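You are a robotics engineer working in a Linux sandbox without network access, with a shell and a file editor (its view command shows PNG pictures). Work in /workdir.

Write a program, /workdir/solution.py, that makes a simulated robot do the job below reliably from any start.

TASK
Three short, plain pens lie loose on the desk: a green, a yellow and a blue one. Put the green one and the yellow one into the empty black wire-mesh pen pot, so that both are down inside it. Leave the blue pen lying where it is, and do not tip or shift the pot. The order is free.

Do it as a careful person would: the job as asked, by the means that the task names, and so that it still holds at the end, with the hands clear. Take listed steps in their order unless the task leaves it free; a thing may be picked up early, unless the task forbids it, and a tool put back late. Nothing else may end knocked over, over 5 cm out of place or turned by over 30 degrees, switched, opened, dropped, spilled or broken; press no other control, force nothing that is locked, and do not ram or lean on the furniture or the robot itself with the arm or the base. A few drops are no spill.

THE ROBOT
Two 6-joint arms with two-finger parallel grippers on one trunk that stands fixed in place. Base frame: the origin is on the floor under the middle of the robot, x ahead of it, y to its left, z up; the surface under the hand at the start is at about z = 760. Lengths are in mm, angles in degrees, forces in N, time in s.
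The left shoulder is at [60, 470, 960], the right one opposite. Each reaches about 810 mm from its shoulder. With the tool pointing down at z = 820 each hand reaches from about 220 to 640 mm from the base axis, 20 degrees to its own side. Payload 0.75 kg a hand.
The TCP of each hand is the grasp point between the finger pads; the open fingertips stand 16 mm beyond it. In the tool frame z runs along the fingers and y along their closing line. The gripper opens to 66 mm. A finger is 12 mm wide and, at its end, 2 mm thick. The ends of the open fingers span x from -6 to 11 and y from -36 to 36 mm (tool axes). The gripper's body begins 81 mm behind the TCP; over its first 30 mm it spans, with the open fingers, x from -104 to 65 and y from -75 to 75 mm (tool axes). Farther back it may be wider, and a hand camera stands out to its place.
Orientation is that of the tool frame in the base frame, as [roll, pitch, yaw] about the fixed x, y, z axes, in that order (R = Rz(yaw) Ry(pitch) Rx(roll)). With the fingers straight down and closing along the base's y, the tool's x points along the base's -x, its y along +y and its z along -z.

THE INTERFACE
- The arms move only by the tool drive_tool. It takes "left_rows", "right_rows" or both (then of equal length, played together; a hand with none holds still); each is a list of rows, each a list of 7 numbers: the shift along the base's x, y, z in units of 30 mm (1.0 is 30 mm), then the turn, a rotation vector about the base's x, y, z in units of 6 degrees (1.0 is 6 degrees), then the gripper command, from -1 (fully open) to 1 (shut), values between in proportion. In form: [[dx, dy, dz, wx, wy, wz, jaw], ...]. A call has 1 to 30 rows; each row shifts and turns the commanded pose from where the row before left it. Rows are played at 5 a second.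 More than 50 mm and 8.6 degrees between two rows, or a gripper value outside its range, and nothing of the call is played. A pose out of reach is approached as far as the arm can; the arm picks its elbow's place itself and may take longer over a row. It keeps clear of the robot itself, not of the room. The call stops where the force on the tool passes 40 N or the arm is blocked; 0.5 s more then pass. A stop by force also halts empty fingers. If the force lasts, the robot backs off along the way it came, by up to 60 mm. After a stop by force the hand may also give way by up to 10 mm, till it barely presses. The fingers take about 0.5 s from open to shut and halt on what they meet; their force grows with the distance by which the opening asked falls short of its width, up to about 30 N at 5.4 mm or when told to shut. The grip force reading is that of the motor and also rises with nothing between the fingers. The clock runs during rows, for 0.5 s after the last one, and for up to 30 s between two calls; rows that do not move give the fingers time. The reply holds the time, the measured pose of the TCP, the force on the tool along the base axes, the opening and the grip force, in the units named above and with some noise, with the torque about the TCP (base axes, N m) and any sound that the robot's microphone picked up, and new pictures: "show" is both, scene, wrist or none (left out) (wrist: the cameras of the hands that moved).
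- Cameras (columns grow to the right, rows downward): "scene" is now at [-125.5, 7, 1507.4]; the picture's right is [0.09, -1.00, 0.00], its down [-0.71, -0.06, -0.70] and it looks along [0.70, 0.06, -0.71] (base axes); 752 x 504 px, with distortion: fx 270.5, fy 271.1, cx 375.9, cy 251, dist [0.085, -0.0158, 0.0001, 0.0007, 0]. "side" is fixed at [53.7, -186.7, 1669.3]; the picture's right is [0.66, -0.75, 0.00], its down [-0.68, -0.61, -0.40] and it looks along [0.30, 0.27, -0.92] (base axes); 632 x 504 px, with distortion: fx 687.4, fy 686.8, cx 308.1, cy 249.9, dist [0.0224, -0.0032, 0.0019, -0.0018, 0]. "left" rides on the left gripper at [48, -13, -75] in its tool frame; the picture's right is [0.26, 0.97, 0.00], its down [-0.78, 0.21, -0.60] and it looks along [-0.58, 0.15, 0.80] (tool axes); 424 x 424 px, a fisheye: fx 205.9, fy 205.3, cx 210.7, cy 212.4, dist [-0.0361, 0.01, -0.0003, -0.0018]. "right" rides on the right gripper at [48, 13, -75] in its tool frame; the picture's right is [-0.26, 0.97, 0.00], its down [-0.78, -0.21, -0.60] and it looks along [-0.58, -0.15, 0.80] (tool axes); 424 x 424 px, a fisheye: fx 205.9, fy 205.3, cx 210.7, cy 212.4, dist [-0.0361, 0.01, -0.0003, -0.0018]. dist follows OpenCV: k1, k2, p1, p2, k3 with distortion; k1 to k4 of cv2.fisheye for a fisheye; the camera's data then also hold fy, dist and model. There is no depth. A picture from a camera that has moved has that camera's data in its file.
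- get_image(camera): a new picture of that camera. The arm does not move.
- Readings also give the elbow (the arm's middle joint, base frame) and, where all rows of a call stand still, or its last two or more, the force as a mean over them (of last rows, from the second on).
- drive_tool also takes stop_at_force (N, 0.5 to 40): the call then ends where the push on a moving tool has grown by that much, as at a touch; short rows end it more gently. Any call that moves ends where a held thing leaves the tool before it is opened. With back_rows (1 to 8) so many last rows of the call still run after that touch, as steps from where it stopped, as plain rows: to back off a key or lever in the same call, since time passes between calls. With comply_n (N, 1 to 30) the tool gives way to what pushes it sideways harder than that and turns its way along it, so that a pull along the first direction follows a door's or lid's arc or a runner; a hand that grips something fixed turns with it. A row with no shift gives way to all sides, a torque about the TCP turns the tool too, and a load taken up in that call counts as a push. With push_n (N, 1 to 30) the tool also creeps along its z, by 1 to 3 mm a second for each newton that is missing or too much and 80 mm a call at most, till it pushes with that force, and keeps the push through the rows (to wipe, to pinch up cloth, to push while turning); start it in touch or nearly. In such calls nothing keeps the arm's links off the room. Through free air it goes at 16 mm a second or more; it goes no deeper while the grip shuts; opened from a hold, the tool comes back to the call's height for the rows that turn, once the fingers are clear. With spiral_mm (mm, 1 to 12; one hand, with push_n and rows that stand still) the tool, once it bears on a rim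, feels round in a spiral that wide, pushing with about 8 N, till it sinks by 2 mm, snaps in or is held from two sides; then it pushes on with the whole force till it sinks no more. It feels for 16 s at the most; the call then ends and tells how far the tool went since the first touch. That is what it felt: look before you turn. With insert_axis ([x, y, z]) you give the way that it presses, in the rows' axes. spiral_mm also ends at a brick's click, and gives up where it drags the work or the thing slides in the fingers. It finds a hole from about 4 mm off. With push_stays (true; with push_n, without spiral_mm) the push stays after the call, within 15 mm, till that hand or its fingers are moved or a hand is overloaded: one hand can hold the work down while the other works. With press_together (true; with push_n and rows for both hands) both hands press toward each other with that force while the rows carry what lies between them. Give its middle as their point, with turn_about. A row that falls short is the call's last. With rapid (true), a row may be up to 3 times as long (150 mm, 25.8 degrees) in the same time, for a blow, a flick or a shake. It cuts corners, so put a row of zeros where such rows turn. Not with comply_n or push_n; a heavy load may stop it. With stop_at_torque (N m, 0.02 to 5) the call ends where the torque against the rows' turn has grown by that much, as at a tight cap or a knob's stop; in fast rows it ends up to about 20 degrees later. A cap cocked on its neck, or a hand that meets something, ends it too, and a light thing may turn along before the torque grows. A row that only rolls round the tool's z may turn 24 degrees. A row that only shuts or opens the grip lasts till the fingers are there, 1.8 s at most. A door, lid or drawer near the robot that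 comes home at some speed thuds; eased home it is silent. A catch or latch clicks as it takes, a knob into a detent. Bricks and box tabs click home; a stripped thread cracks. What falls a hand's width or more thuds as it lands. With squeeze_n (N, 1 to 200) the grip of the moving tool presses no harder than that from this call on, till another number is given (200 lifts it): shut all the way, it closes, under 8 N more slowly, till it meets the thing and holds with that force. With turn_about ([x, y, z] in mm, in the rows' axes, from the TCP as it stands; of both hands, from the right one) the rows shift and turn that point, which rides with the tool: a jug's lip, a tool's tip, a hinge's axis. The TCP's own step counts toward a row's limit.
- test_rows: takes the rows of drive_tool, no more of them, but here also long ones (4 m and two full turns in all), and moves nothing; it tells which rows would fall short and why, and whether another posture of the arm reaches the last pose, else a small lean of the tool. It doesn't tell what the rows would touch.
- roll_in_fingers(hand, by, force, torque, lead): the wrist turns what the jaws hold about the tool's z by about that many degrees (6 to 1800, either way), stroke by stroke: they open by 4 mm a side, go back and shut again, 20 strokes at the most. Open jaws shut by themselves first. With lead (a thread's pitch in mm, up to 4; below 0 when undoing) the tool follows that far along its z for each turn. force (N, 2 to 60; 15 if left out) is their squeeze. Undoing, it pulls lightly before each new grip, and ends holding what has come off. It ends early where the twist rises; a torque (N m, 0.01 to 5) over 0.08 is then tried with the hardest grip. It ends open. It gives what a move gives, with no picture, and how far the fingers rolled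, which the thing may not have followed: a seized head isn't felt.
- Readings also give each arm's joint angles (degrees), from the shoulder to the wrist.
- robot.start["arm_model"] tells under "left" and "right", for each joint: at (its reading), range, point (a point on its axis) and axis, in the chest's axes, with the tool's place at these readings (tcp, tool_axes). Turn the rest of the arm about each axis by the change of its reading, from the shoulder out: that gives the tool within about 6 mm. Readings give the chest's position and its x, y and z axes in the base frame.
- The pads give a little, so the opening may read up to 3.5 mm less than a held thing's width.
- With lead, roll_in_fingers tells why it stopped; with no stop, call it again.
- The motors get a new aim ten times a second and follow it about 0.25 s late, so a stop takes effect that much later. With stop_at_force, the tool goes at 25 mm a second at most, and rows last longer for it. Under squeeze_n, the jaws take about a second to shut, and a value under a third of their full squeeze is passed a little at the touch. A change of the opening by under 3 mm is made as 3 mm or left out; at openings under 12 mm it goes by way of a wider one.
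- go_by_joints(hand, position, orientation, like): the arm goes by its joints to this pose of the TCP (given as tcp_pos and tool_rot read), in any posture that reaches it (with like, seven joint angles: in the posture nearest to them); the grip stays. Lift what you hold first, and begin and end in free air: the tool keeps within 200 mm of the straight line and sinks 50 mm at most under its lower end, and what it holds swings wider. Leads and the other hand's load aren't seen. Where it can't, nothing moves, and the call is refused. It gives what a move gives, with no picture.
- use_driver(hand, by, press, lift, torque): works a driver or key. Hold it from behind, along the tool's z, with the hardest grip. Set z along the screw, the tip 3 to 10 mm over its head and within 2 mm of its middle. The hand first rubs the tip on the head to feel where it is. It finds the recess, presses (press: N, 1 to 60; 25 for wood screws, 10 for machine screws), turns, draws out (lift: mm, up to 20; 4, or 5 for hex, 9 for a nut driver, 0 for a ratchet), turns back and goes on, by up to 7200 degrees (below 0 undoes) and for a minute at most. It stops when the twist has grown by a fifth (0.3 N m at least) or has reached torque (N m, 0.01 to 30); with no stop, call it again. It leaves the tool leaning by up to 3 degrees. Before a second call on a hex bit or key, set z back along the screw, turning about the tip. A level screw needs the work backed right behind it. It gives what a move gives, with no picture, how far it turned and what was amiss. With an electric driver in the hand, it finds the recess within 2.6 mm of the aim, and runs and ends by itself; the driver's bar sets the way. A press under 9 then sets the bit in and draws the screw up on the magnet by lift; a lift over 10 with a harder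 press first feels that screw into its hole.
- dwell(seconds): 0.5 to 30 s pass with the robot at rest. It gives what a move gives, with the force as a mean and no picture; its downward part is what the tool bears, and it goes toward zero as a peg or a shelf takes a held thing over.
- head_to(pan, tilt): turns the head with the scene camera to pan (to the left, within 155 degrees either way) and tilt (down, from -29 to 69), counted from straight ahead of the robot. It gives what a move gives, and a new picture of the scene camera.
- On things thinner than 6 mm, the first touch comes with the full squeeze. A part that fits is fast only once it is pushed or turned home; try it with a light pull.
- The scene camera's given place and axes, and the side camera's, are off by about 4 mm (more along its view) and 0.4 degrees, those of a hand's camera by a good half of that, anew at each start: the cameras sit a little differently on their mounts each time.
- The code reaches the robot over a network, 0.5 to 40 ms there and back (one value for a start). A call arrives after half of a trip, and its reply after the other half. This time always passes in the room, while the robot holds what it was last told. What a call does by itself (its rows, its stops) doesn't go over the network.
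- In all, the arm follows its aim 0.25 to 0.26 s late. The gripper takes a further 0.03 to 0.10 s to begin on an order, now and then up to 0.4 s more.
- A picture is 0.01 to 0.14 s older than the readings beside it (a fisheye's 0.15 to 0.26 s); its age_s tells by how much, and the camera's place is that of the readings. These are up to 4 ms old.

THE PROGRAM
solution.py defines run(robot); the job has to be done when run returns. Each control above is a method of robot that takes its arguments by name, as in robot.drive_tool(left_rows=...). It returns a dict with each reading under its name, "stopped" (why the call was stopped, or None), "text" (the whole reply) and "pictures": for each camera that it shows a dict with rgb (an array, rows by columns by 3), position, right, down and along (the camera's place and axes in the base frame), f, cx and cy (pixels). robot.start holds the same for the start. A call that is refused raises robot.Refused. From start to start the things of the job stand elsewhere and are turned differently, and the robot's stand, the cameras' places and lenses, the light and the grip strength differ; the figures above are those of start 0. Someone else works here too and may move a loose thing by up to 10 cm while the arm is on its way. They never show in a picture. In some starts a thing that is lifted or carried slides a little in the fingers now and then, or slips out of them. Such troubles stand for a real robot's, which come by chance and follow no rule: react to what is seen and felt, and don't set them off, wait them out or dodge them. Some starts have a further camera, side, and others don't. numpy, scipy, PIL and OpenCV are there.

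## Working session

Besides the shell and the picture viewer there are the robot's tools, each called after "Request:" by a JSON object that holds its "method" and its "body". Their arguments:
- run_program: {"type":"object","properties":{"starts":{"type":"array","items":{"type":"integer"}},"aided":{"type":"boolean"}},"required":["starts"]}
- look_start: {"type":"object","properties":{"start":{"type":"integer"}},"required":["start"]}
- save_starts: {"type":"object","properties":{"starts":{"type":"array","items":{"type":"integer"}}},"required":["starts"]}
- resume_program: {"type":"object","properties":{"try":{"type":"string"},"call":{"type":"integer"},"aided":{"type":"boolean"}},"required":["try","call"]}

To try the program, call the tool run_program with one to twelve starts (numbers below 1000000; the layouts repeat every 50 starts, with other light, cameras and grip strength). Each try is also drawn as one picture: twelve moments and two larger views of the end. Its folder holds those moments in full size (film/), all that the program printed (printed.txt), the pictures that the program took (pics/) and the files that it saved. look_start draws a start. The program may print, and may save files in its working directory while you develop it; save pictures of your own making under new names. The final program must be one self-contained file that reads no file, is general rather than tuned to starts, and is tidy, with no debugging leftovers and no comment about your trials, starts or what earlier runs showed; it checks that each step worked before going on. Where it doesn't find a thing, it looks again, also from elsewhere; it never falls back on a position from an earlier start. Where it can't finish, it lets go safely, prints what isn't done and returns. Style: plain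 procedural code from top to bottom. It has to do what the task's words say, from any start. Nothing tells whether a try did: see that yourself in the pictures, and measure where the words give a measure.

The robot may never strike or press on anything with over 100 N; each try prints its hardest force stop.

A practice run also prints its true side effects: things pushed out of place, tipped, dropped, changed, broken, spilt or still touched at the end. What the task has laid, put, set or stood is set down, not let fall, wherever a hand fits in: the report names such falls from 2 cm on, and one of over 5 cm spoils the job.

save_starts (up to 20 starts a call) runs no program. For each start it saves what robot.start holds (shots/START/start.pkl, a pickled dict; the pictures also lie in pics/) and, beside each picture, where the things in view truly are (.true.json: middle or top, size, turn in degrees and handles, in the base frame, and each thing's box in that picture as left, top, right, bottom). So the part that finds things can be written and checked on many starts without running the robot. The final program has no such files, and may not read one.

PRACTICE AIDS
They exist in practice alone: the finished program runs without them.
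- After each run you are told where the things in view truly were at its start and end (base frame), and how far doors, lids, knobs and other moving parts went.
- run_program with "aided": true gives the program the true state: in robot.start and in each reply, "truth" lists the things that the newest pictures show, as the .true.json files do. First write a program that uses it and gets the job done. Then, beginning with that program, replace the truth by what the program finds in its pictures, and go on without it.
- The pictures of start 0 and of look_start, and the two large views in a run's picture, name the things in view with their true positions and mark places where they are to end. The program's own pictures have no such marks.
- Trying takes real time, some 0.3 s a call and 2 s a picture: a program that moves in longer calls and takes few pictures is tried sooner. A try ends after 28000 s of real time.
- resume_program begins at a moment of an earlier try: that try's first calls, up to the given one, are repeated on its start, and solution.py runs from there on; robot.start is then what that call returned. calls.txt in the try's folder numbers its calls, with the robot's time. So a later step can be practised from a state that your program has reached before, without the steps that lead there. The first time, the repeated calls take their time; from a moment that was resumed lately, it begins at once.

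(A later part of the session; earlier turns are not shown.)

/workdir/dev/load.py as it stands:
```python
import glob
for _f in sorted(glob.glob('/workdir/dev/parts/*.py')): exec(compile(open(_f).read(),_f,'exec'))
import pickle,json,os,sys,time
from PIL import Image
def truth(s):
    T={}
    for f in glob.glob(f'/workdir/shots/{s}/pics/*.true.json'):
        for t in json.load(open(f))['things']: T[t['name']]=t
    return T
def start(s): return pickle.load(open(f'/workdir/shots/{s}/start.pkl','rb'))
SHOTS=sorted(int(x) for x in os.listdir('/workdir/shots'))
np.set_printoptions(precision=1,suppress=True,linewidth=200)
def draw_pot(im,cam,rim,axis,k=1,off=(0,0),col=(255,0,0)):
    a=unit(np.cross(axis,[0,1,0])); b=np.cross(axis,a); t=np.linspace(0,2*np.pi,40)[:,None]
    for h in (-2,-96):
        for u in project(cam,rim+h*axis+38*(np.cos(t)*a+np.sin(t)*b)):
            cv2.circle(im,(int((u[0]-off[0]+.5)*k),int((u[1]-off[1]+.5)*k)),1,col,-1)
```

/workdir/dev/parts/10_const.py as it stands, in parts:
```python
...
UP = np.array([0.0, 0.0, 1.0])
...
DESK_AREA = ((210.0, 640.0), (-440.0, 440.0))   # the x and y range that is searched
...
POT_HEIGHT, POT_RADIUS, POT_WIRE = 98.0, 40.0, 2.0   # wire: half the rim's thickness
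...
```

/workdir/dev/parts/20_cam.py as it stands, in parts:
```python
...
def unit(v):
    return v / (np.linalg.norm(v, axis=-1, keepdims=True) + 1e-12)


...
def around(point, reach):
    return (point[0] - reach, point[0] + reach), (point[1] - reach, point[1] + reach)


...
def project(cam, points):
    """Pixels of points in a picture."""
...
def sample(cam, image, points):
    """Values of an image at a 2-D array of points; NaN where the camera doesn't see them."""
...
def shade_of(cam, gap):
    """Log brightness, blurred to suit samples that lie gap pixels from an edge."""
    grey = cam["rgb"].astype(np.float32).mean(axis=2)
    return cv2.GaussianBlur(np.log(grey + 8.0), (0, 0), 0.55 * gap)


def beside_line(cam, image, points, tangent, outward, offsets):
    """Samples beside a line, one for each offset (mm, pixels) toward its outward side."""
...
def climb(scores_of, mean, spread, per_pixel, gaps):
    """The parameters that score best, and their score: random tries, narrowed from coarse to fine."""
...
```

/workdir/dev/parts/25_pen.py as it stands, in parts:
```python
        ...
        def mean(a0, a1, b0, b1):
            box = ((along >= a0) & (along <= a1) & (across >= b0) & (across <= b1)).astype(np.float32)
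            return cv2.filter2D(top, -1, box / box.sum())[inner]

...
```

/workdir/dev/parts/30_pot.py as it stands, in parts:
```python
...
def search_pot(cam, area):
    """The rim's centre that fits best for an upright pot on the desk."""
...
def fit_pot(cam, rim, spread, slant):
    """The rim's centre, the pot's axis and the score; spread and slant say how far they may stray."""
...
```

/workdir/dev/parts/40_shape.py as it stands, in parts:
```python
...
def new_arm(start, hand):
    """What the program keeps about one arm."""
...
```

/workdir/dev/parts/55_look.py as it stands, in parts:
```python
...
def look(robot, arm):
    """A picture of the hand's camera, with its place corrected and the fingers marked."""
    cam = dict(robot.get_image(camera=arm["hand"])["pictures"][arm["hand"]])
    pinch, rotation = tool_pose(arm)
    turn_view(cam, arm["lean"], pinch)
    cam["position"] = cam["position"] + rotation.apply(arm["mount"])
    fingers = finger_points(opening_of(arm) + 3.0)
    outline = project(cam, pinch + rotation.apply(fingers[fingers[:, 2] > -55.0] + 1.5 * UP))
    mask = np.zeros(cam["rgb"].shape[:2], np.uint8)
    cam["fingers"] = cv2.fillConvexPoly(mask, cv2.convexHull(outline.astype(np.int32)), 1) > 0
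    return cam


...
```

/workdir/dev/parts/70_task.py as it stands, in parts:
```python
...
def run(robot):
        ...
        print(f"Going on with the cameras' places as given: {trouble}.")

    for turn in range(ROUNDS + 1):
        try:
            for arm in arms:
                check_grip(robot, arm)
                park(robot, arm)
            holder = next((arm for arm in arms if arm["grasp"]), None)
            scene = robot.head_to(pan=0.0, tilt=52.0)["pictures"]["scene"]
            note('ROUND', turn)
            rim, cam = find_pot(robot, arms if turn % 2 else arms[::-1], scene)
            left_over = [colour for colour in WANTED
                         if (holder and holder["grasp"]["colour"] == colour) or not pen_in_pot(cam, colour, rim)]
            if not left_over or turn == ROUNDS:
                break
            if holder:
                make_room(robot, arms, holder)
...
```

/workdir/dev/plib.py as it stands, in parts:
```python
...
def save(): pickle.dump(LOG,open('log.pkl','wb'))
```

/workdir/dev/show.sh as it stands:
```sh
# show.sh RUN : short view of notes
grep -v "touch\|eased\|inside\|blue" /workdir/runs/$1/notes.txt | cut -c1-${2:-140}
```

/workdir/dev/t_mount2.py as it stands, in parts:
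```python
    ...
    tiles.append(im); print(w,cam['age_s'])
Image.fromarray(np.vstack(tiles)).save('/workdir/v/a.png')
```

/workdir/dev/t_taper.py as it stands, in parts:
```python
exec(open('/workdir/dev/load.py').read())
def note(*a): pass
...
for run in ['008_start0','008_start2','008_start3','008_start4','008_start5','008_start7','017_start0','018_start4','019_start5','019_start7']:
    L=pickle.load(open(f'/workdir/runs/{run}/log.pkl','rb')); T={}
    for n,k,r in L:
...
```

```bash
cd /workdir && sh dev/show.sh 020_start2 170 | head -150
```

```text
mount left [ 0.1 -1.8 -0.2] 0.97
mount right [-0.6  1.2 -1.2] 0.87
ROUND 0
   pot [379.4  61.6 867.4] [-1.8 -4.9] 0.95
   pot [385.3  80.  864. ] [-2.2 -2.3] 0.92
   pen green 0.31 ([ 401.6 -129.3  763.5] 73.0 18.38)
option green right inset=9.0 tilt=38.0 yaw=0.0 roll=0.0 cost=0.0 gap=100.55 30.0 11.84 14.58
   pot [375.7  44.9 877.7] [-0.9 -8.3] 0.94
   pen green 0.32 ([ 397.3 -153.6  763.5] 69.0 19.15)
again inset=9.0 tilt=38.0 yaw=-10.0 roll=0.0 cost=1.02 gap=69.01 colour=green
pick 120.0 [-0.9 -1.6 -0.2]
   pen green 0.36 ([ 399.5 -147.4  763.5] 69.0 18.35)
   pot? 0.98 [380.9  42.8 836. ] 0.97
pick 60.0 [-1.9 -2.6 -0.3]
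   pen green 0.39 ([ 402.4 -141.9  763.5] 70.0 17.73)
   pot? 0.56 [355.7 -83.1 852.4] 0.41
pick 20.0 [-1.2 -1.4 -1.3]
   pen green 0.39 ([ 404.6 -137.   763.5] 70.0 17.45)
shut [ 1.3  2.5 -0.3] 9.0 5.2 (-5.4 -8.0 5.6)
   tip 0.39 48.0
   pot [378.5  61.6 867.4] [-1.9 -4.9] 0.86
release heading=-121.08 tilt=25.0 fall=10.29 cost=10.5
put 95.0 [376.4  52.3 868.9] 0.94
   tip 0.36 48.0
   offset [  9.8  16.3 -21.4] 10.29
put 55.0 [379.1  55.1 865.8] 0.89
   tip 0.38 48.0
   offset [  9.8  16.3 -21.4] 10.29
put 22.0 [380.9  55.8 866.4] 0.84
down [-1.3  0.1 -0.3] [383.3  58.1 864.4] 0.49
ROUND 1
   pot [385.7  51.3 862.5] [-6.8  5.7] 0.92
   pot [389.7  45.5 854. ] [-3.9  3. ] 0.86
   pen yellow 0.49 ([407.8 136.  763.5] 76.0 -21.03)
option yellow left inset=9.0 tilt=38.0 yaw=-30.0 roll=-8.0 cost=12.65 gap=27.96 20.0 9.33 9.33
   pot [390.   53.5 857.3] [-5.1 -5.7] 0.82
   pen yellow 0.45 ([405.4 111.5 763.5] 78.0 -20.31)
again inset=9.0 tilt=38.0 yaw=-30.0 roll=-15.0 cost=22.13 gap=17.77 colour=yellow
pick 120.0 [-2.2  2.1 -3.5]
   pen yellow 0.49 ([406.  119.6 763.5] 75.0 -20.57)
   pot? 0.81 [381.9  45.5 863.9] 0.83
pick 60.0 [-0.7  0.6  2. ]
   pen yellow 0.46 ([420.9 122.  763.5] 58.0 -20.63)
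TROUBLE the yellow pen isn't seen where it was
ROUND 2
   pot [380.1  60.8 865.1] [-1.5 -5.8] 0.95
   pot [389.1  48.1 856.2] [-4.3  3.9] 0.9
   pen yellow 0.48 ([406.3 138.7 763.5] 76.0 -20.93)
option yellow left inset=9.0 tilt=38.0 yaw=-30.0 roll=-8.0 cost=12.61 gap=26.49 20.0 9.33 9.33
   pot [390.2  54.5 857. ] [-4.9 -5.8] 0.83
   pen yellow 0.45 ([405.4 112.1 763.5] 78.0 -20.24)
again inset=9.0 tilt=38.0 yaw=-30.0 roll=-15.0 cost=22.28 gap=17.15 colour=yellow
pick 120.0 [-2.4  2.9 -2.8]
   pen yellow 0.49 ([406.6 119.  763.5] 76.0 -20.72)
   pot? 0.81 [382.   44.7 864.2] 0.79
pick 60.0 [-0.1 -0.9 -0.3]
   pen yellow 0.46 ([422.6 121.5 763.5] 57.0 -20.63)
TROUBLE the yellow pen isn't seen where it was
ROUND 3
   pot [385.6  49.1 865.1] [-6.7  4.8] 0.87
   pot [389.4  46.7 855. ] [-4.   3.1] 0.82
   pen yellow 0.5 ([407.  136.5 763.5] 76.5 -20.78)
option yellow left inset=9.0 tilt=38.0 yaw=-30.0 roll=-8.0 cost=12.74 gap=26.93 20.0 9.33 9.33
   pot [389.2  71.8 866.4] [-4.2  6.4] 0.83
   pen yellow 0.43 ([405.6 161.1 763.5] 72.0 -19.73)
again inset=9.0 tilt=38.0 yaw=-30.0 roll=-15.0 cost=22.36 gap=23.43 colour=yellow
pick 120.0 [ 0.4  0.  -0.9]
   pen yellow 0.48 ([400.2 159.8 763.5] 66.5 -18.72)
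   pot? 0.85 [380.5  77.9 836. ] 0.85
pick 60.0 [-4.1  1.6 -3.3]
   pen yellow 0.49 ([397.3 150.3 763.5] 65.0 -18.32)
   pot? 0.8 [308.9  83.6 854.9] 0.64
pick 20.0 [-0.2 -0.7  0.6]
   pen yellow 0.48 ([398.7 142.  763.5] 64.5 -18.31)
shut [ 1.8 -0.  -1.5] 9.0 0.0 (-5.7 6.0 11.0)
TROUBLE the fingers have missed the yellow pen
ROUND 4
   pot [380.2  61.8 867.7] [-1.6 -5.1] 0.92
   pot [389.8  49.2 856.8] [-3.5  4.1] 0.86
   pen yellow 0.49 ([408.7 139.5 763.5] 75.5 -20.99)
option yellow left inset=9.0 tilt=38.0 yaw=-30.0 roll=-8.0 cost=12.5 gap=26.08 20.0 9.33 9.33
   pot [388.9  73.  866. ] [-4.4  6.4] 0.83
   pen yellow 0.43 ([404.9 162.  763.5] 72.0 -19.51)
again inset=9.0 tilt=38.0 yaw=-30.0 roll=-15.0 cost=23.09 gap=23.06 colour=yellow
pick 120.0 [-1.7  0.5  0.7]
   pen yellow 0.47 ([398.6 160.8 763.5] 66.0 -18.46)
   pot? 0.89 [376.4  74.7 831.2] 0.89
pick 60.0 [-2.6  2.5 -0.4]
   pen yellow 0.49 ([396.8 151.1 763.5] 65.0 -18.38)
   pot? 0.83 [303.1  78.1 856. ] 0.57
pick 20.0 [ 0.4  0.1 -2.9]
   pen yellow 0.5 ([398.9 141.7 763.5] 64.0 -18.03)
shut [ 1.9  0.  -1. ] 9.0 0.0 (-8.5 8.1 10.9)
TROUBLE the fingers have missed the yellow pen
ROUND 5
   pot [385.9  49.6 863.9] [-6.4  4.6] 0.91
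   pot [387.6  38.2 854.5] [ -7.2 -13.4] 0.7
   pen yellow 0.5 ([421.8 125.1 763.5] 80.0 -21.41)
option yellow left inset=9.0 tilt=38.0 yaw=-30.0 roll=-15.0 cost=18.0 gap=19.63 20.0 9.33 9.33
   pot [390.3  55.8 852.9] [-5.  -7.1] 0.82
   pen yellow 0.44 ([404.  109.9 763.5] 77.0 -19.97)
again inset=9.0 tilt=30.0 yaw=-30.0 roll=-15.0 cost=37.96 gap=11.46 colour=yellow
pick 120.0 [-0.9  3.1 -3.9]
   pen yellow 0.47 ([407.  112.5 763.5] 78.5 -21.1)
   pot? 0.76 [370.2 -13.3 846.5] 0.66
pick 60.0 [-2.3  0.7  0.3]
   pen yellow 0.48 ([412.9 118.7 763.5] 71.0 -21.07)
   pot? 0.8 [377.3 -10.4 863.9] 0.62
pick 20.0 [-0.4  0.5 -0.9]
   pen yellow 0.38 ([408.7 126.3 763.5] 76.0 -21.09)
shut [-0.2 -0.4  6.6] 9.0 4.4 (-3.1 5.2 6.6)
STOPPED stopped in row 1 (left hand): the held thing left the tool; the commanded pose is now the measured one
TROUBLE the left arm stopped: stopped in row 1 (left hand): the held thing left the tool; the commanded pose is now the measured one
ROUND 6
   pot [380.5  63.  866.3] [-0.9 -4.7] 0.92
   pot [388.6  39.9 856.1] [ -5.6 -11.2] 0.69
   pen yellow 0.48 ([421.  124.3 763.5] 78.0 -37.12)
option yellow left inset=9.0 tilt=38.0 yaw=-20.0 roll=-8.0 cost=6.95 gap=16.58 20.0 9.33 9.33
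   pot [390.7  48.5 851.5] [ -3.9 -11. ] 0.81
   pen yellow 0.46 ([407.9  91.5 763.5] 82.0 -37.6)
again inset=9.0 tilt=38.0 yaw=-20.0 roll=-15.0 cost=24.98 gap=9.85 colour=yellow
pick 120.0 [-2.1  5.1 -4.1]
   pen yellow 0.47 ([408.1 106.1 763.5] 81.0 -37.41)
   pot? 0.71 [373.4 -21.3 844.9] 0.63
pick 60.0 [-1.  -0.1 -0.4]
   pen yellow 0.44 ([422.5 107.3 763.5] 60.5 -37.64)
TROUBLE the yellow pen isn't seen where it was
ROUND 7
   pot [385.9  50.5 864.4] [-6.7  5. ] 0.85
   pot [389.5  44.3 857.5] [-3.7 -8.1] 0.7
   pen yellow 0.47 ([408.2  93.9 763.5] 82.0 -37.22)
option yellow left inset=9.0 tilt=38.0 yaw=-20.0 roll=-15.0 cost=17.84 gap=12.61 20.0 9.33 9.33
   pot [392.1  72.2 866.6] [-2.9  4.7] 0.82
   pen yellow 0.44 ([410.4 155.1 763.5] 72.0 -35.84)
TROUBLE the yellow pen isn't seen where it was
ROUND 8
   pot [380.6  61.4 865.8] [-1.1 -5.7] 0.95
   pot [388.3  50.7 857.7] [-5.  5.] 0.9
   pen yellow 0.47 ([403.1 143.  763.5] 73.5 -37.21)
option yellow left inset=9.0 tilt=38.0 yaw=-20.0 roll=-8.0 cost=6.56 gap=25.4 20.0 9.33 9.33
   pot [390.4  75.2 862.1] [-3.8  6.3] 0.84
   pen yellow 0.43 ([405.6 165.6 763.5] 69.0 -35.3)
again inset=9.0 tilt=38.0 yaw=-20.0 roll=-8.0 cost=11.94 gap=21.46 colour=yellow
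pick 120.0 [-1.2  1.1  0. ]
   pen yellow 0.44 ([400.  159.5 763.5] 66.0 -34.62)
   pot? 0.89 [380.3  78.3 838. ] 0.89
pick 60.0 [-1.5  2.4 -1.7]
   pen yellow 0.43 ([397.4 149.4 763.5] 64.5 -34.54)
   pot? 0.77 [270.1 123.7 857. ] 0.59
pick 20.0 [-1.2  1.1  1. ]
```

```bash
cd /workdir && ls runs/020_start2/pics | head -80 | tr '\n' ' '; cat > dev/t_view.py <<'E'
# t_view.py RUN first n : sheet of wrist pictures with index
exec(open('/workdir/dev/load.py').read())
run,first,n=sys.argv[1],int(sys.argv[2]),int(sys.argv[3])
L=pickle.load(open(f'/workdir/runs/{run}/log.pkl','rb'))
ims=[];i=0;c=0
for name,k,r in L:
    if name not in('note','start'): c+=1
    if name=='get_image':
        if first<=i<first+n:
            im=r['pictures'][k['camera']]['rgb']; im=(255*(im/255.)**0.7).astype(np.uint8).copy()
            cv2.putText(im,f"{i} c{c} {k['camera']}",(3,14),0,.5,(255,255,0),1); ims.append(im)
        i+=1
nc=min(4,len(ims)); S=np.zeros((424*((len(ims)+nc-1)//nc),424*nc,3),np.uint8)
for k,im in enumerate(ims): S[k//nc*424:k//nc*424+424,k%nc*424:k%nc*424+424]=im
Image.fromarray(S).save('/workdir/v/a.png')
E
python3 dev/t_view.py 020_start2 15 12
```

```text
000_left.json 000_left.png 000_right.json 000_right.png 000_scene.json 000_scene.png 000_side.json 000_side.png 004_left.json 004_left.png 006_left.json 006_left.png 011_right.json 011_right.png 013_right.json 013_right.png 019_scene.json 019_scene.png 021_right.json 021_right.png 024_right.json 024_right.png 029_right.json 029_right.png 031_right.json 031_right.png 034_right.json 034_right.png 036_right.json 036_right.png 054_right.json 054_right.png 057_right.json 057_right.png 062_right.json 062_right.png 064_right.json 064_right.png 069_right.json 069_right.png 076_scene.json 076_scene.png 078_left.json 078_left.png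 081_left.json 081_left.png 086_left.json 086_left.png 088_left.json 088_left.png 091_left.json 091_left.png 097_scene.json 097_scene.png 099_right.json 099_right.png 103_left.json 103_left.png 108_left.json 108_left.png 110_left.json 110_left.png 112_left.json 112_left.png 119_scene.json 119_scene.png 121_left.json 121_left.png 123_left.json 123_left.png 128_left.json 128_left.png 131_left.json 131_left.png 133_left.json 133_left.png 135_left.json 135_left.png 153_scene.json 153_scene.png 
```

View /workdir/v/a.png

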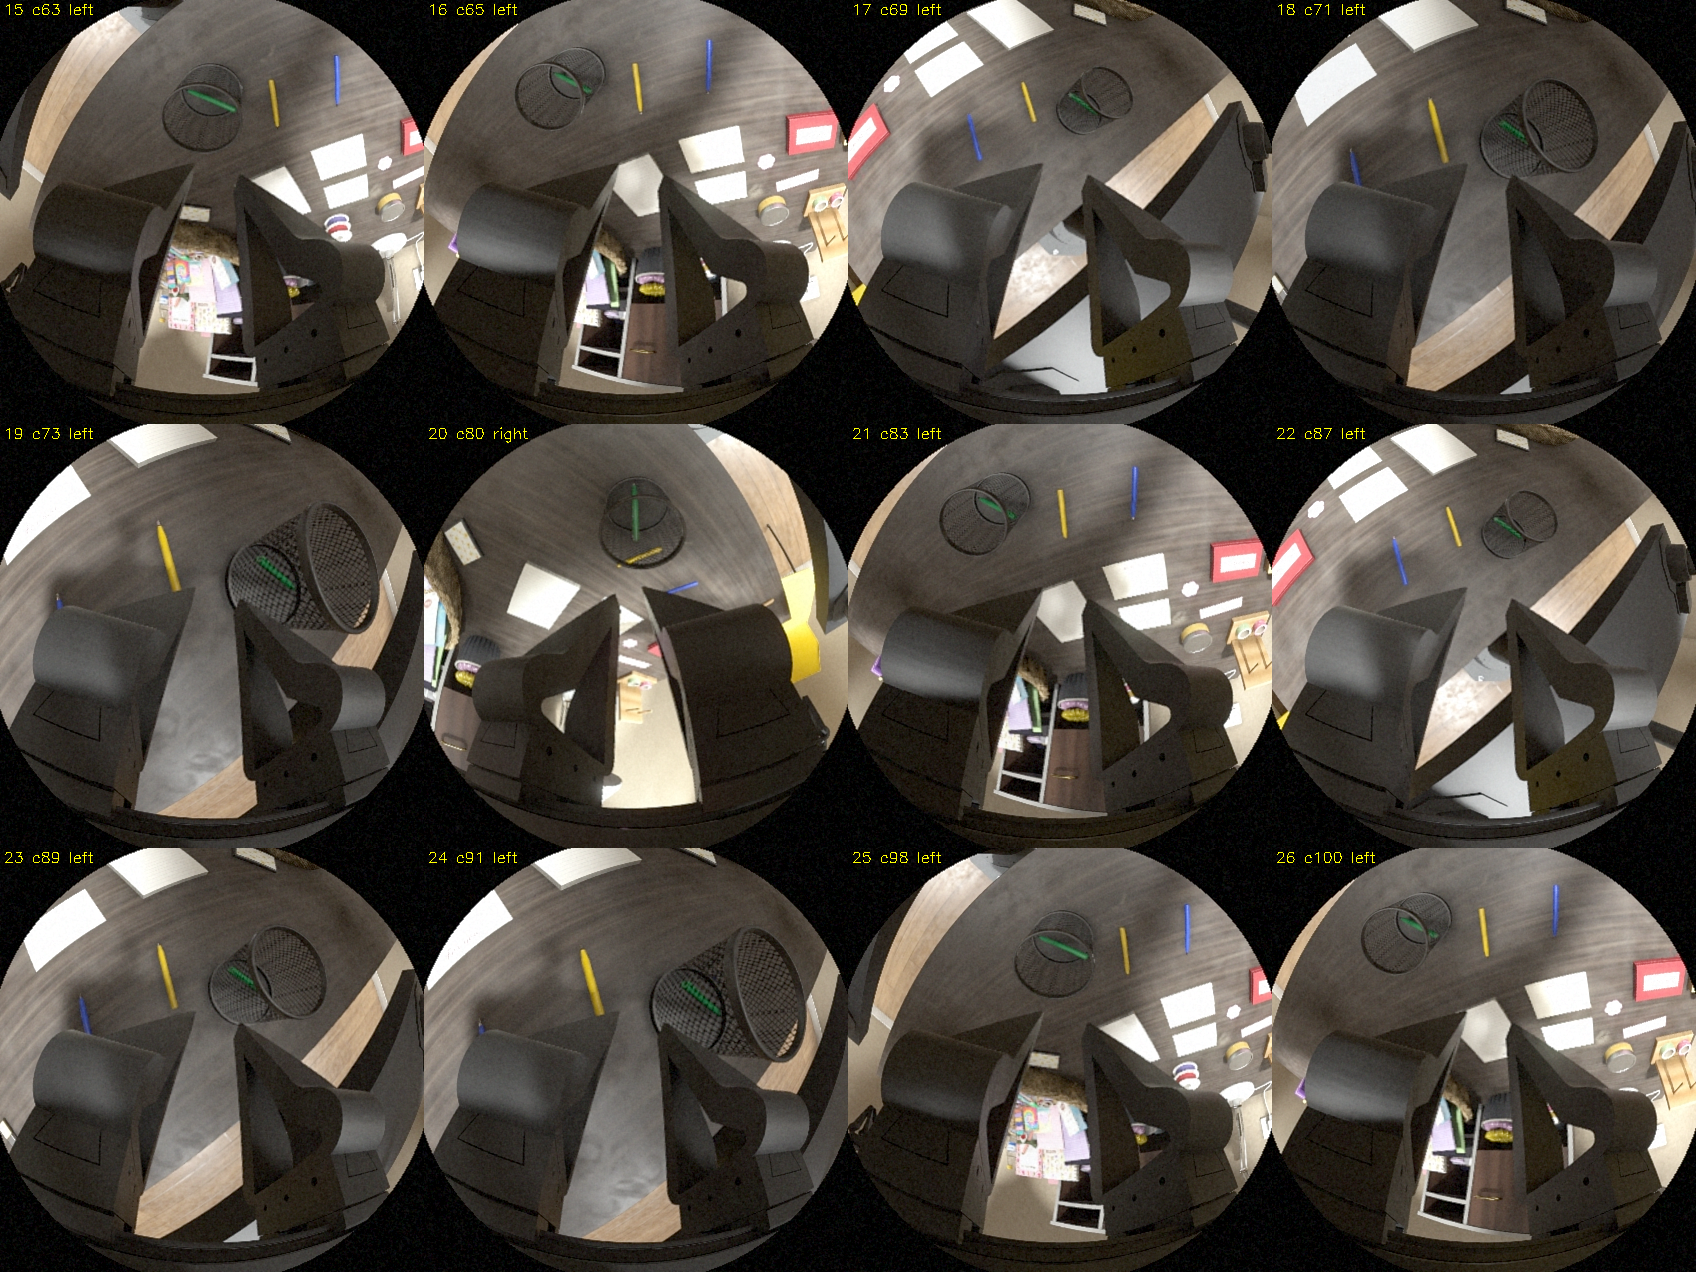

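```bash
cd /workdir && cat > dev/t_fit.py <<'E'
exec(open('/workdir/dev/load.py').read())
def note(*a): pass
def shots(run):
    """yield idx, cam(with mount), arm reading, truth pot, following notes"""
    L=pickle.load(open(f'/workdir/runs/{run}/log.pkl','rb'))
    st=L[0][2]; arms={h:new_arm(st,h) for h in('left','right')}
    for n,k,r in L:
        if n=='note' and k[0]=='mount': arms[k[1]]['mount']=np.array(k[2])
    T={}; i=0; out=[]
    for j,(n,k,r) in enumerate(L):
        if n=='note': continue
        for t in r.get('truth') or []: T[t['name']]=t
        if n=='drive_tool':
            h='left' if 'left_rows' in k else 'right'; arms[h]['reading']=r
        if n=='get_image':
            arm=dict(arms[k['camera']])
            class R:
                def get_image(s,camera): return r
            cam=look(R(),arm)
            notes=[]
            for m in L[j+1:]:
                if m[0]!='note': break
                notes.append(m[1])
            out.append((i,cam,arm,dict(T),notes)); i+=1
    return out
if __name__=='__main__':
    S=shots(sys.argv[1]); ims=[]
    for i in map(int,sys.argv[2:]):
        _,cam,arm,T,notes=S[i]
        r0=search_pot(cam,DESK_AREA)
        rim,axis,score=fit_pot(cam,r0,6.0,4.0)
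        print(i,r0,rim,np.degrees(axis[:2]),score,T['pen pot']['centre'])
        u=project(cam,rim-49*axis).astype(int); k=4; o=u-60
        im=cv2.copyMakeBorder(cam['rgb'],100,100,100,100,cv2.BORDER_CONSTANT)[o[1]+100:o[1]+220,o[0]+100:o[0]+220]
        im=cv2.resize(im,None,fx=k,fy=k,interpolation=cv2.INTER_CUBIC); im=np.clip(255*(im/160.)**0.8,0,255).astype(np.uint8)
        draw_pot(im,cam,rim,axis,k,o); ims.append(im)
    nc=min(3,len(ims)); H=ims[0].shape[0]; A=np.zeros((H*((len(ims)+nc-1)//nc),H*nc,3),np.uint8)
    for k,im in enumerate(ims): A[k//nc*H:k//nc*H+H,k%nc*H:k%nc*H+H]=im
    Image.fromarray(A).save('/workdir/v/a.png')
E
python3 dev/t_fit.py 020_start2 15 16 17 22 27 26
```

```text
15 [395.  40. 858.] [385.7  51.3 862.5] [-6.8  5.7] 0.9189867819509199 [387.0, 57.0, 809.0]
16 [ 465. -335.  858.] [ 450.7 -281.5  891.8] [-23.9 -14. ] 0.4672018833424089 [387.0, 57.0, 809.0]
17 [390.  60. 858.] [390.   53.4 857.3] [-5.  -5.8] 0.8183999830676664 [387.0, 57.0, 809.0]
22 [390.  60. 858.] [390.2  54.5 856.9] [-4.9 -5.8] 0.8273669827368951 [387.0, 57.0, 809.0]
27 [395.  60. 858.] [389.2  72.  866.6] [-4.2  6.5] 0.8293783126338836 [387.0, 57.0, 809.0]
26 [390.  50. 858.] [387.9  50.4 856.8] [-4.9  4.6] 0.8452213041244014 [387.0, 57.0, 809.0]
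```

View /workdir/v/a.png

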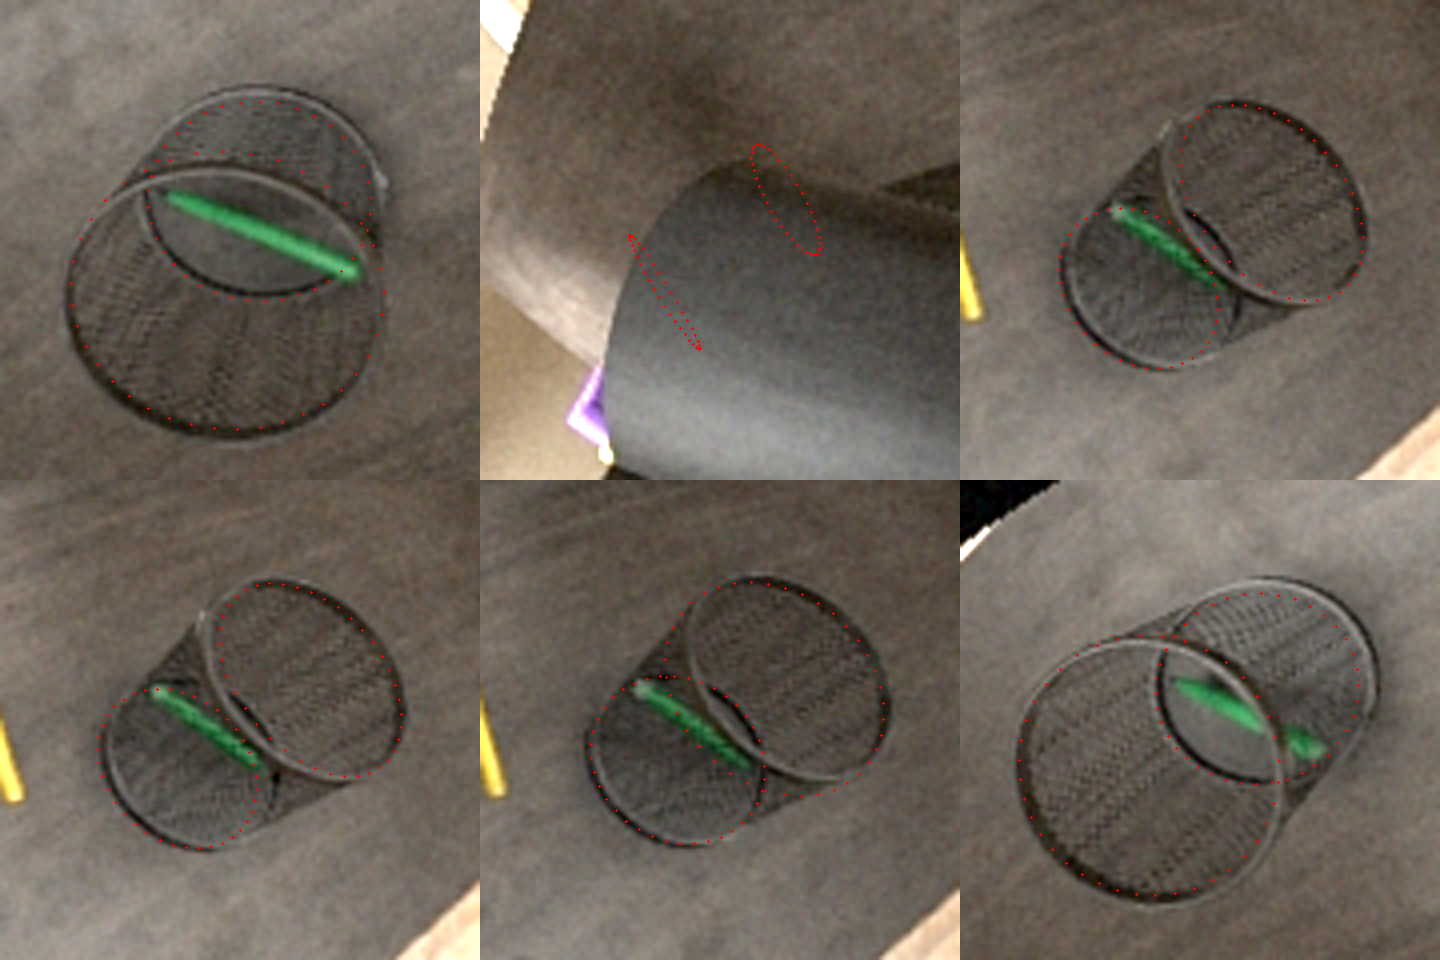

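```bash
cd /workdir && nproc && cat > dev/t_fit2.py <<'E'
__name__='x'
exec(open('/workdir/dev/t_fit.py').read())
def ring_scores(cam,rims,axes,gap,ke=1.0,sat=0.25,n=48):
    dist=np.linalg.norm(rims.mean(axis=0)-49*UP-cam['position'])
    reach=POT_WIRE*cam['f']/dist+gap
    shade=shade_of(cam,0.8*reach)
    if 'fingers' in cam: shade[cam['fingers']]=np.nan
    rims,axes=rims[:,None],axes[:,None]
    a=unit(np.cross(axes,[0,1,0])); b=np.cross(axes,a); t=np.linspace(0,2*np.pi,n,endpoint=False)[None,:,None]
    out=np.cos(t)*a+np.sin(t)*b; tan=np.cross(axes,out)
    v=[]
    for h in(-2,-96):
        o,m,i=beside_line(cam,shade,rims+h*axes+38*out,tan,tan*0+np.cross(tan,rims+h*axes+38*out-cam['position']),[(POT_WIRE,gap),(0,0),(-POT_WIRE,-gap)])
        v.append(np.tanh(np.hypot((o-i)/2,ke*(m-(o+i)/2))/sat))
    v=np.hstack(v)
    return np.nansum(v,axis=1)/np.maximum(np.isfinite(v).sum(axis=1),0.7*v.shape[1])
def fit2(cam,rim,axis,**kw):
    f=lambda tr,gap: ring_scores(cam,tr[:,:3],unit(np.c_[tr[:,3:],np.ones(len(tr))]),gap,**kw)
    best,score=climb(f,np.r_[rim,axis[:2]/axis[2]],[3]*3+[.05]*2,[.5,.5,.8,.015,.015],(2.0,1.2,0.8))
    return best[:3],unit(np.r_[best[3:],1]),score
if sys.argv[0].endswith('t_fit2.py'):
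    S=shots(sys.argv[1]); ims=[]
    for i in map(int,sys.argv[2:]):
        _,cam,arm,T,notes=S[i]
        r0=search_pot(cam,around(T['pen pot']['centre'],60))
        rim,axis,score=fit_pot(cam,r0,6.0,4.0)
        print(i,rim,np.degrees(axis[:2]),round(score,2),end=' | ')
        for ke in (1.0,2.0,1.5):
            r2,a2,s2=fit2(cam,rim,axis,ke=ke); print(r2,np.degrees(a2[:2]),round(s2,2),end=' | ')
        print(); rim,axis=r2,a2
        u=project(cam,rim-49*axis).astype(int); k=4; o=u-60
        im=cv2.copyMakeBorder(cam['rgb'],100,100,100,100,cv2.BORDER_CONSTANT)[o[1]+100:o[1]+220,o[0]+100:o[0]+220]
        im=cv2.resize(im,None,fx=k,fy=k,interpolation=cv2.INTER_CUBIC); im=np.clip(255*(im/160.)**0.8,0,255).astype(np.uint8)
        draw_pot(im,cam,rim,axis,k,o); ims.append(im)
    nc=min(3,len(ims)); H=ims[0].shape[0]; A=np.zeros((H*((len(ims)+nc-1)//nc),H*nc,3),np.uint8)
    for k,im in enumerate(ims): A[k//nc*H:k//nc*H+H,k%nc*H:k%nc*H+H]=im
    Image.fromarray(A).save('/workdir/v/a.png')
E
python3 dev/t_fit2.py 020_start2 15 16 17 22 27 26
```

```text
2
15 [385.7  51.4 862.5] [-6.8  5.7] 0.92 | [385.8  49.8 865.4] [-5.1  3.2] 0.66 | [385.8  50.  865.5] [-4.9  3.4] 0.8 | [385.9  49.9 865.2] [-5.   3.3] 0.75 | 
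16 [387.7  41.2 857.1] [ -8.  -12.2] 0.74 | [388.8  53.1 866.6] [-3.7  1.8] 0.75 | [388.7  53.9 860.7] [-4.   3.6] 0.85 | [388.7  53.8 860.9] [-3.9  3.6] 0.82 | 
17 [389.9  53.  857.4] [-5.4 -6.1] 0.82 | [391.5  57.5 859.5] [-3.6 -2.1] 0.73 | [391.8  57.  859. ] [-2.3 -2.1] 0.84 | [391.7  57.1 859. ] [-3.  -2.6] 0.8 | 
22 [390.3  54.4 856.7] [-4.9 -5.8] 0.83 | [390.1  63.2 861.2] [-4.4  0.1] 0.73 | [392.3  57.5 857.8] [-1.3 -1.8] 0.84 | [390.3  63.1 860.8] [-4.8  0.2] 0.8 | 
27 [389.1  72.2 866.7] [-4.2  6.5] 0.83 | [389.5  69.7 873.4] [-3.6  1.9] 0.75 | [391.1  64.  863.7] [-2.4  0.8] 0.85 | [389.5  70.3 874.3] [-3.6  1.9] 0.82 | 
26 [388.1  49.6 856.1] [-4.6  4.4] 0.84 | [389.   54.4 861.5] [-3.8  3.6] 0.73 | [388.2  52.7 858.8] [-4.3  3.2] 0.84 | [388.1  53.2 859.8] [-4.3  3.3] 0.8 | 
```

View /workdir/v/a.png

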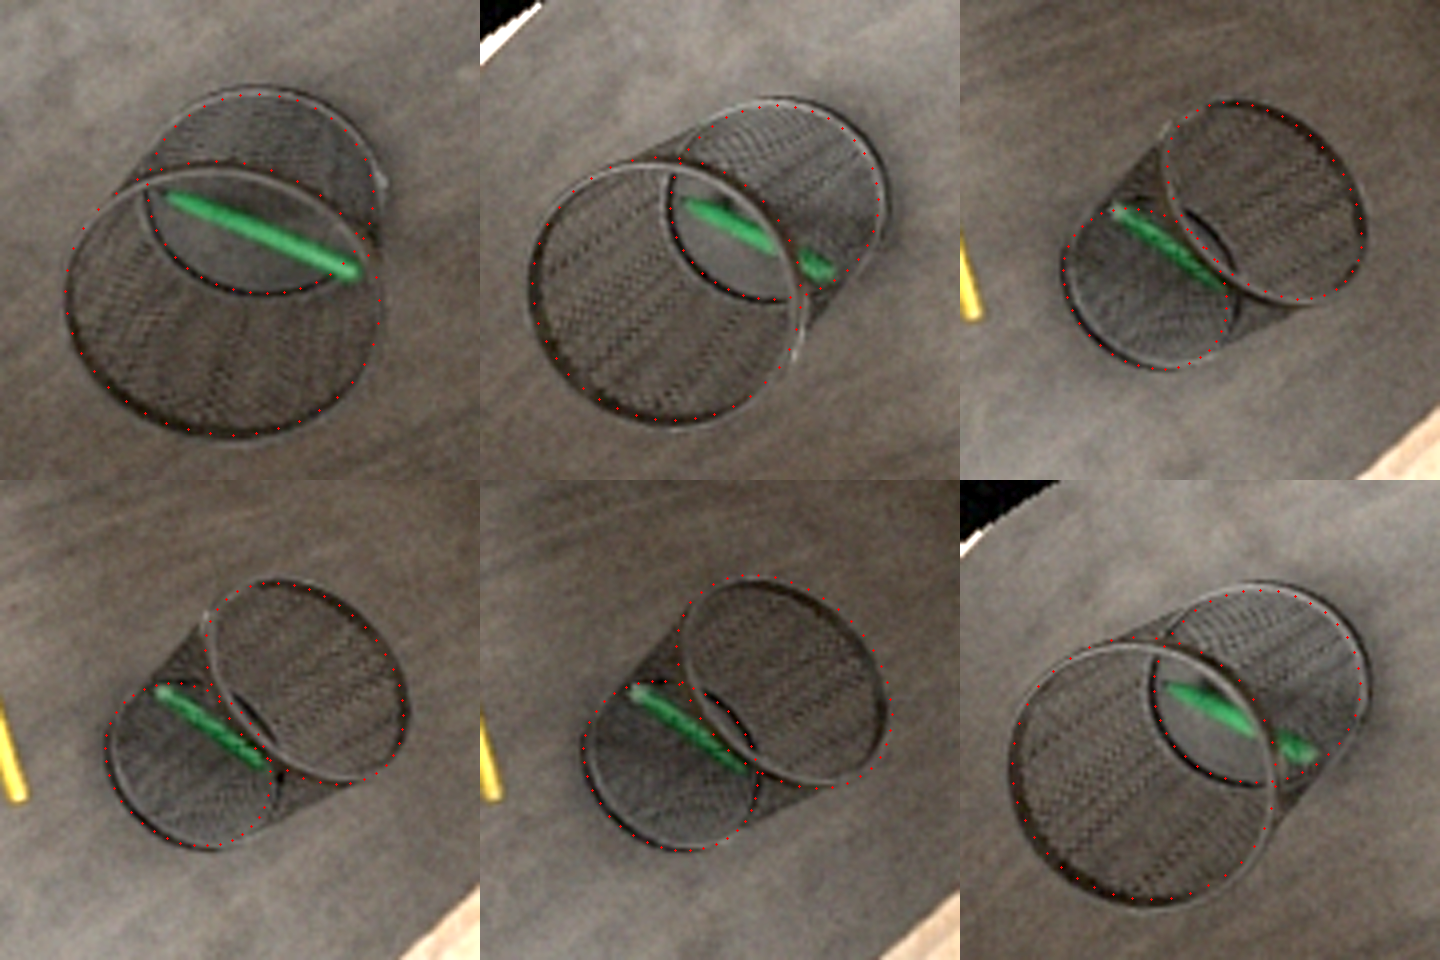

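```bash
cd /workdir && cat > dev/t_fit3.py <<'E'
__name__='x'
exec(open('/workdir/dev/t_fit.py').read())
import json
print([ (k,v) for k,v in truth(0)['pen pot'].items()])
S=shots('020_start2')
# unrolled strips around both rings for close pictures
def strip(cam,rim,axis,h,R=38,W=9):
    a=unit(np.cross(axis,[0,1,0])); b=np.cross(axis,a); t=np.linspace(0,2*np.pi,360)[:,None]
    out=np.cos(t)*a+np.sin(t)*b; tan=np.cross(axis,out); p=rim+h*axis+R*out
    n=unit(np.cross(tan,p-cam['position'])); n*=np.sign(np.sum(n*out))
    P=p[None]+np.linspace(W,-W,37)[:,None,None]*n[None]
    return np.nan_to_num(sample(cam,cam['rgb'].astype(np.float32),P))
ims=[]
for run,i in (('020_start2',19),('020_start2',24),('020_start2',11),('020_start3',11),('020_start6',11),('020_start8',11)):
    _,cam,arm,T,notes=shots(run)[i]
    r0=search_pot(cam,around(T['pen pot']['centre'],40)); rim,axis,score=fit_pot(cam,r0,6.0,4.0)
    print(run,i,rim,np.degrees(axis[:2]),score,notes[0][0])
    u=project(cam,rim-40*axis).astype(int); k=3; o=u-95
    im=cv2.copyMakeBorder(cam['rgb'],100,100,100,100,cv2.BORDER_CONSTANT)[o[1]+100:o[1]+290,o[0]+100:o[0]+290]
    im=cv2.resize(im,None,fx=k,fy=k,interpolation=cv2.INTER_CUBIC); im=np.clip(255*(im/160.)**0.8,0,255).astype(np.uint8)
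    draw_pot(im,cam,rim,axis,k,o); ims.append(im)
nc=min(3,len(ims)); H=ims[0].shape[0]; A=np.zeros((H*((len(ims)+nc-1)//nc),H*nc,3),np.uint8)
for k,im in enumerate(ims): A[k//nc*H:k//nc*H+H,k%nc*H:k%nc*H+H]=im
Image.fromarray(A).save('/workdir/v/a.png')
E
python3 dev/t_fit3.py
```

```text
[('name', 'pen pot'), ('centre', [356.0, 36.0, 809.0]), ('size', [80.0, 80.0, 98.0]), ('yaw', -93.0), ('tilt', 0), ('foot_top_z', [760.0, 858.0]), ('box', [85, 88, 162, 152])]
020_start2 19 [378.7  55.3 856.4] [-4.6 -4.2] 0.7412010641659007 pick
020_start2 24 [379.2  53.6 852.9] [-1.7  2.3] 0.7880156590388372 pick
020_start2 11 [380.   60.  867.7] [-1.4 -5.1] 0.9491268896287487 put
020_start3 11 [326.9  52.9 859.3] [-1.6 -2.3] 0.8825399952550088 put
020_start6 11 [361.6  36.9 861.4] [-0.3 -2. ] 0.9013550050797001 put
020_start8 11 [386.4   5.  858.6] [-2.2 -0.2] 0.941270766719695 put
```

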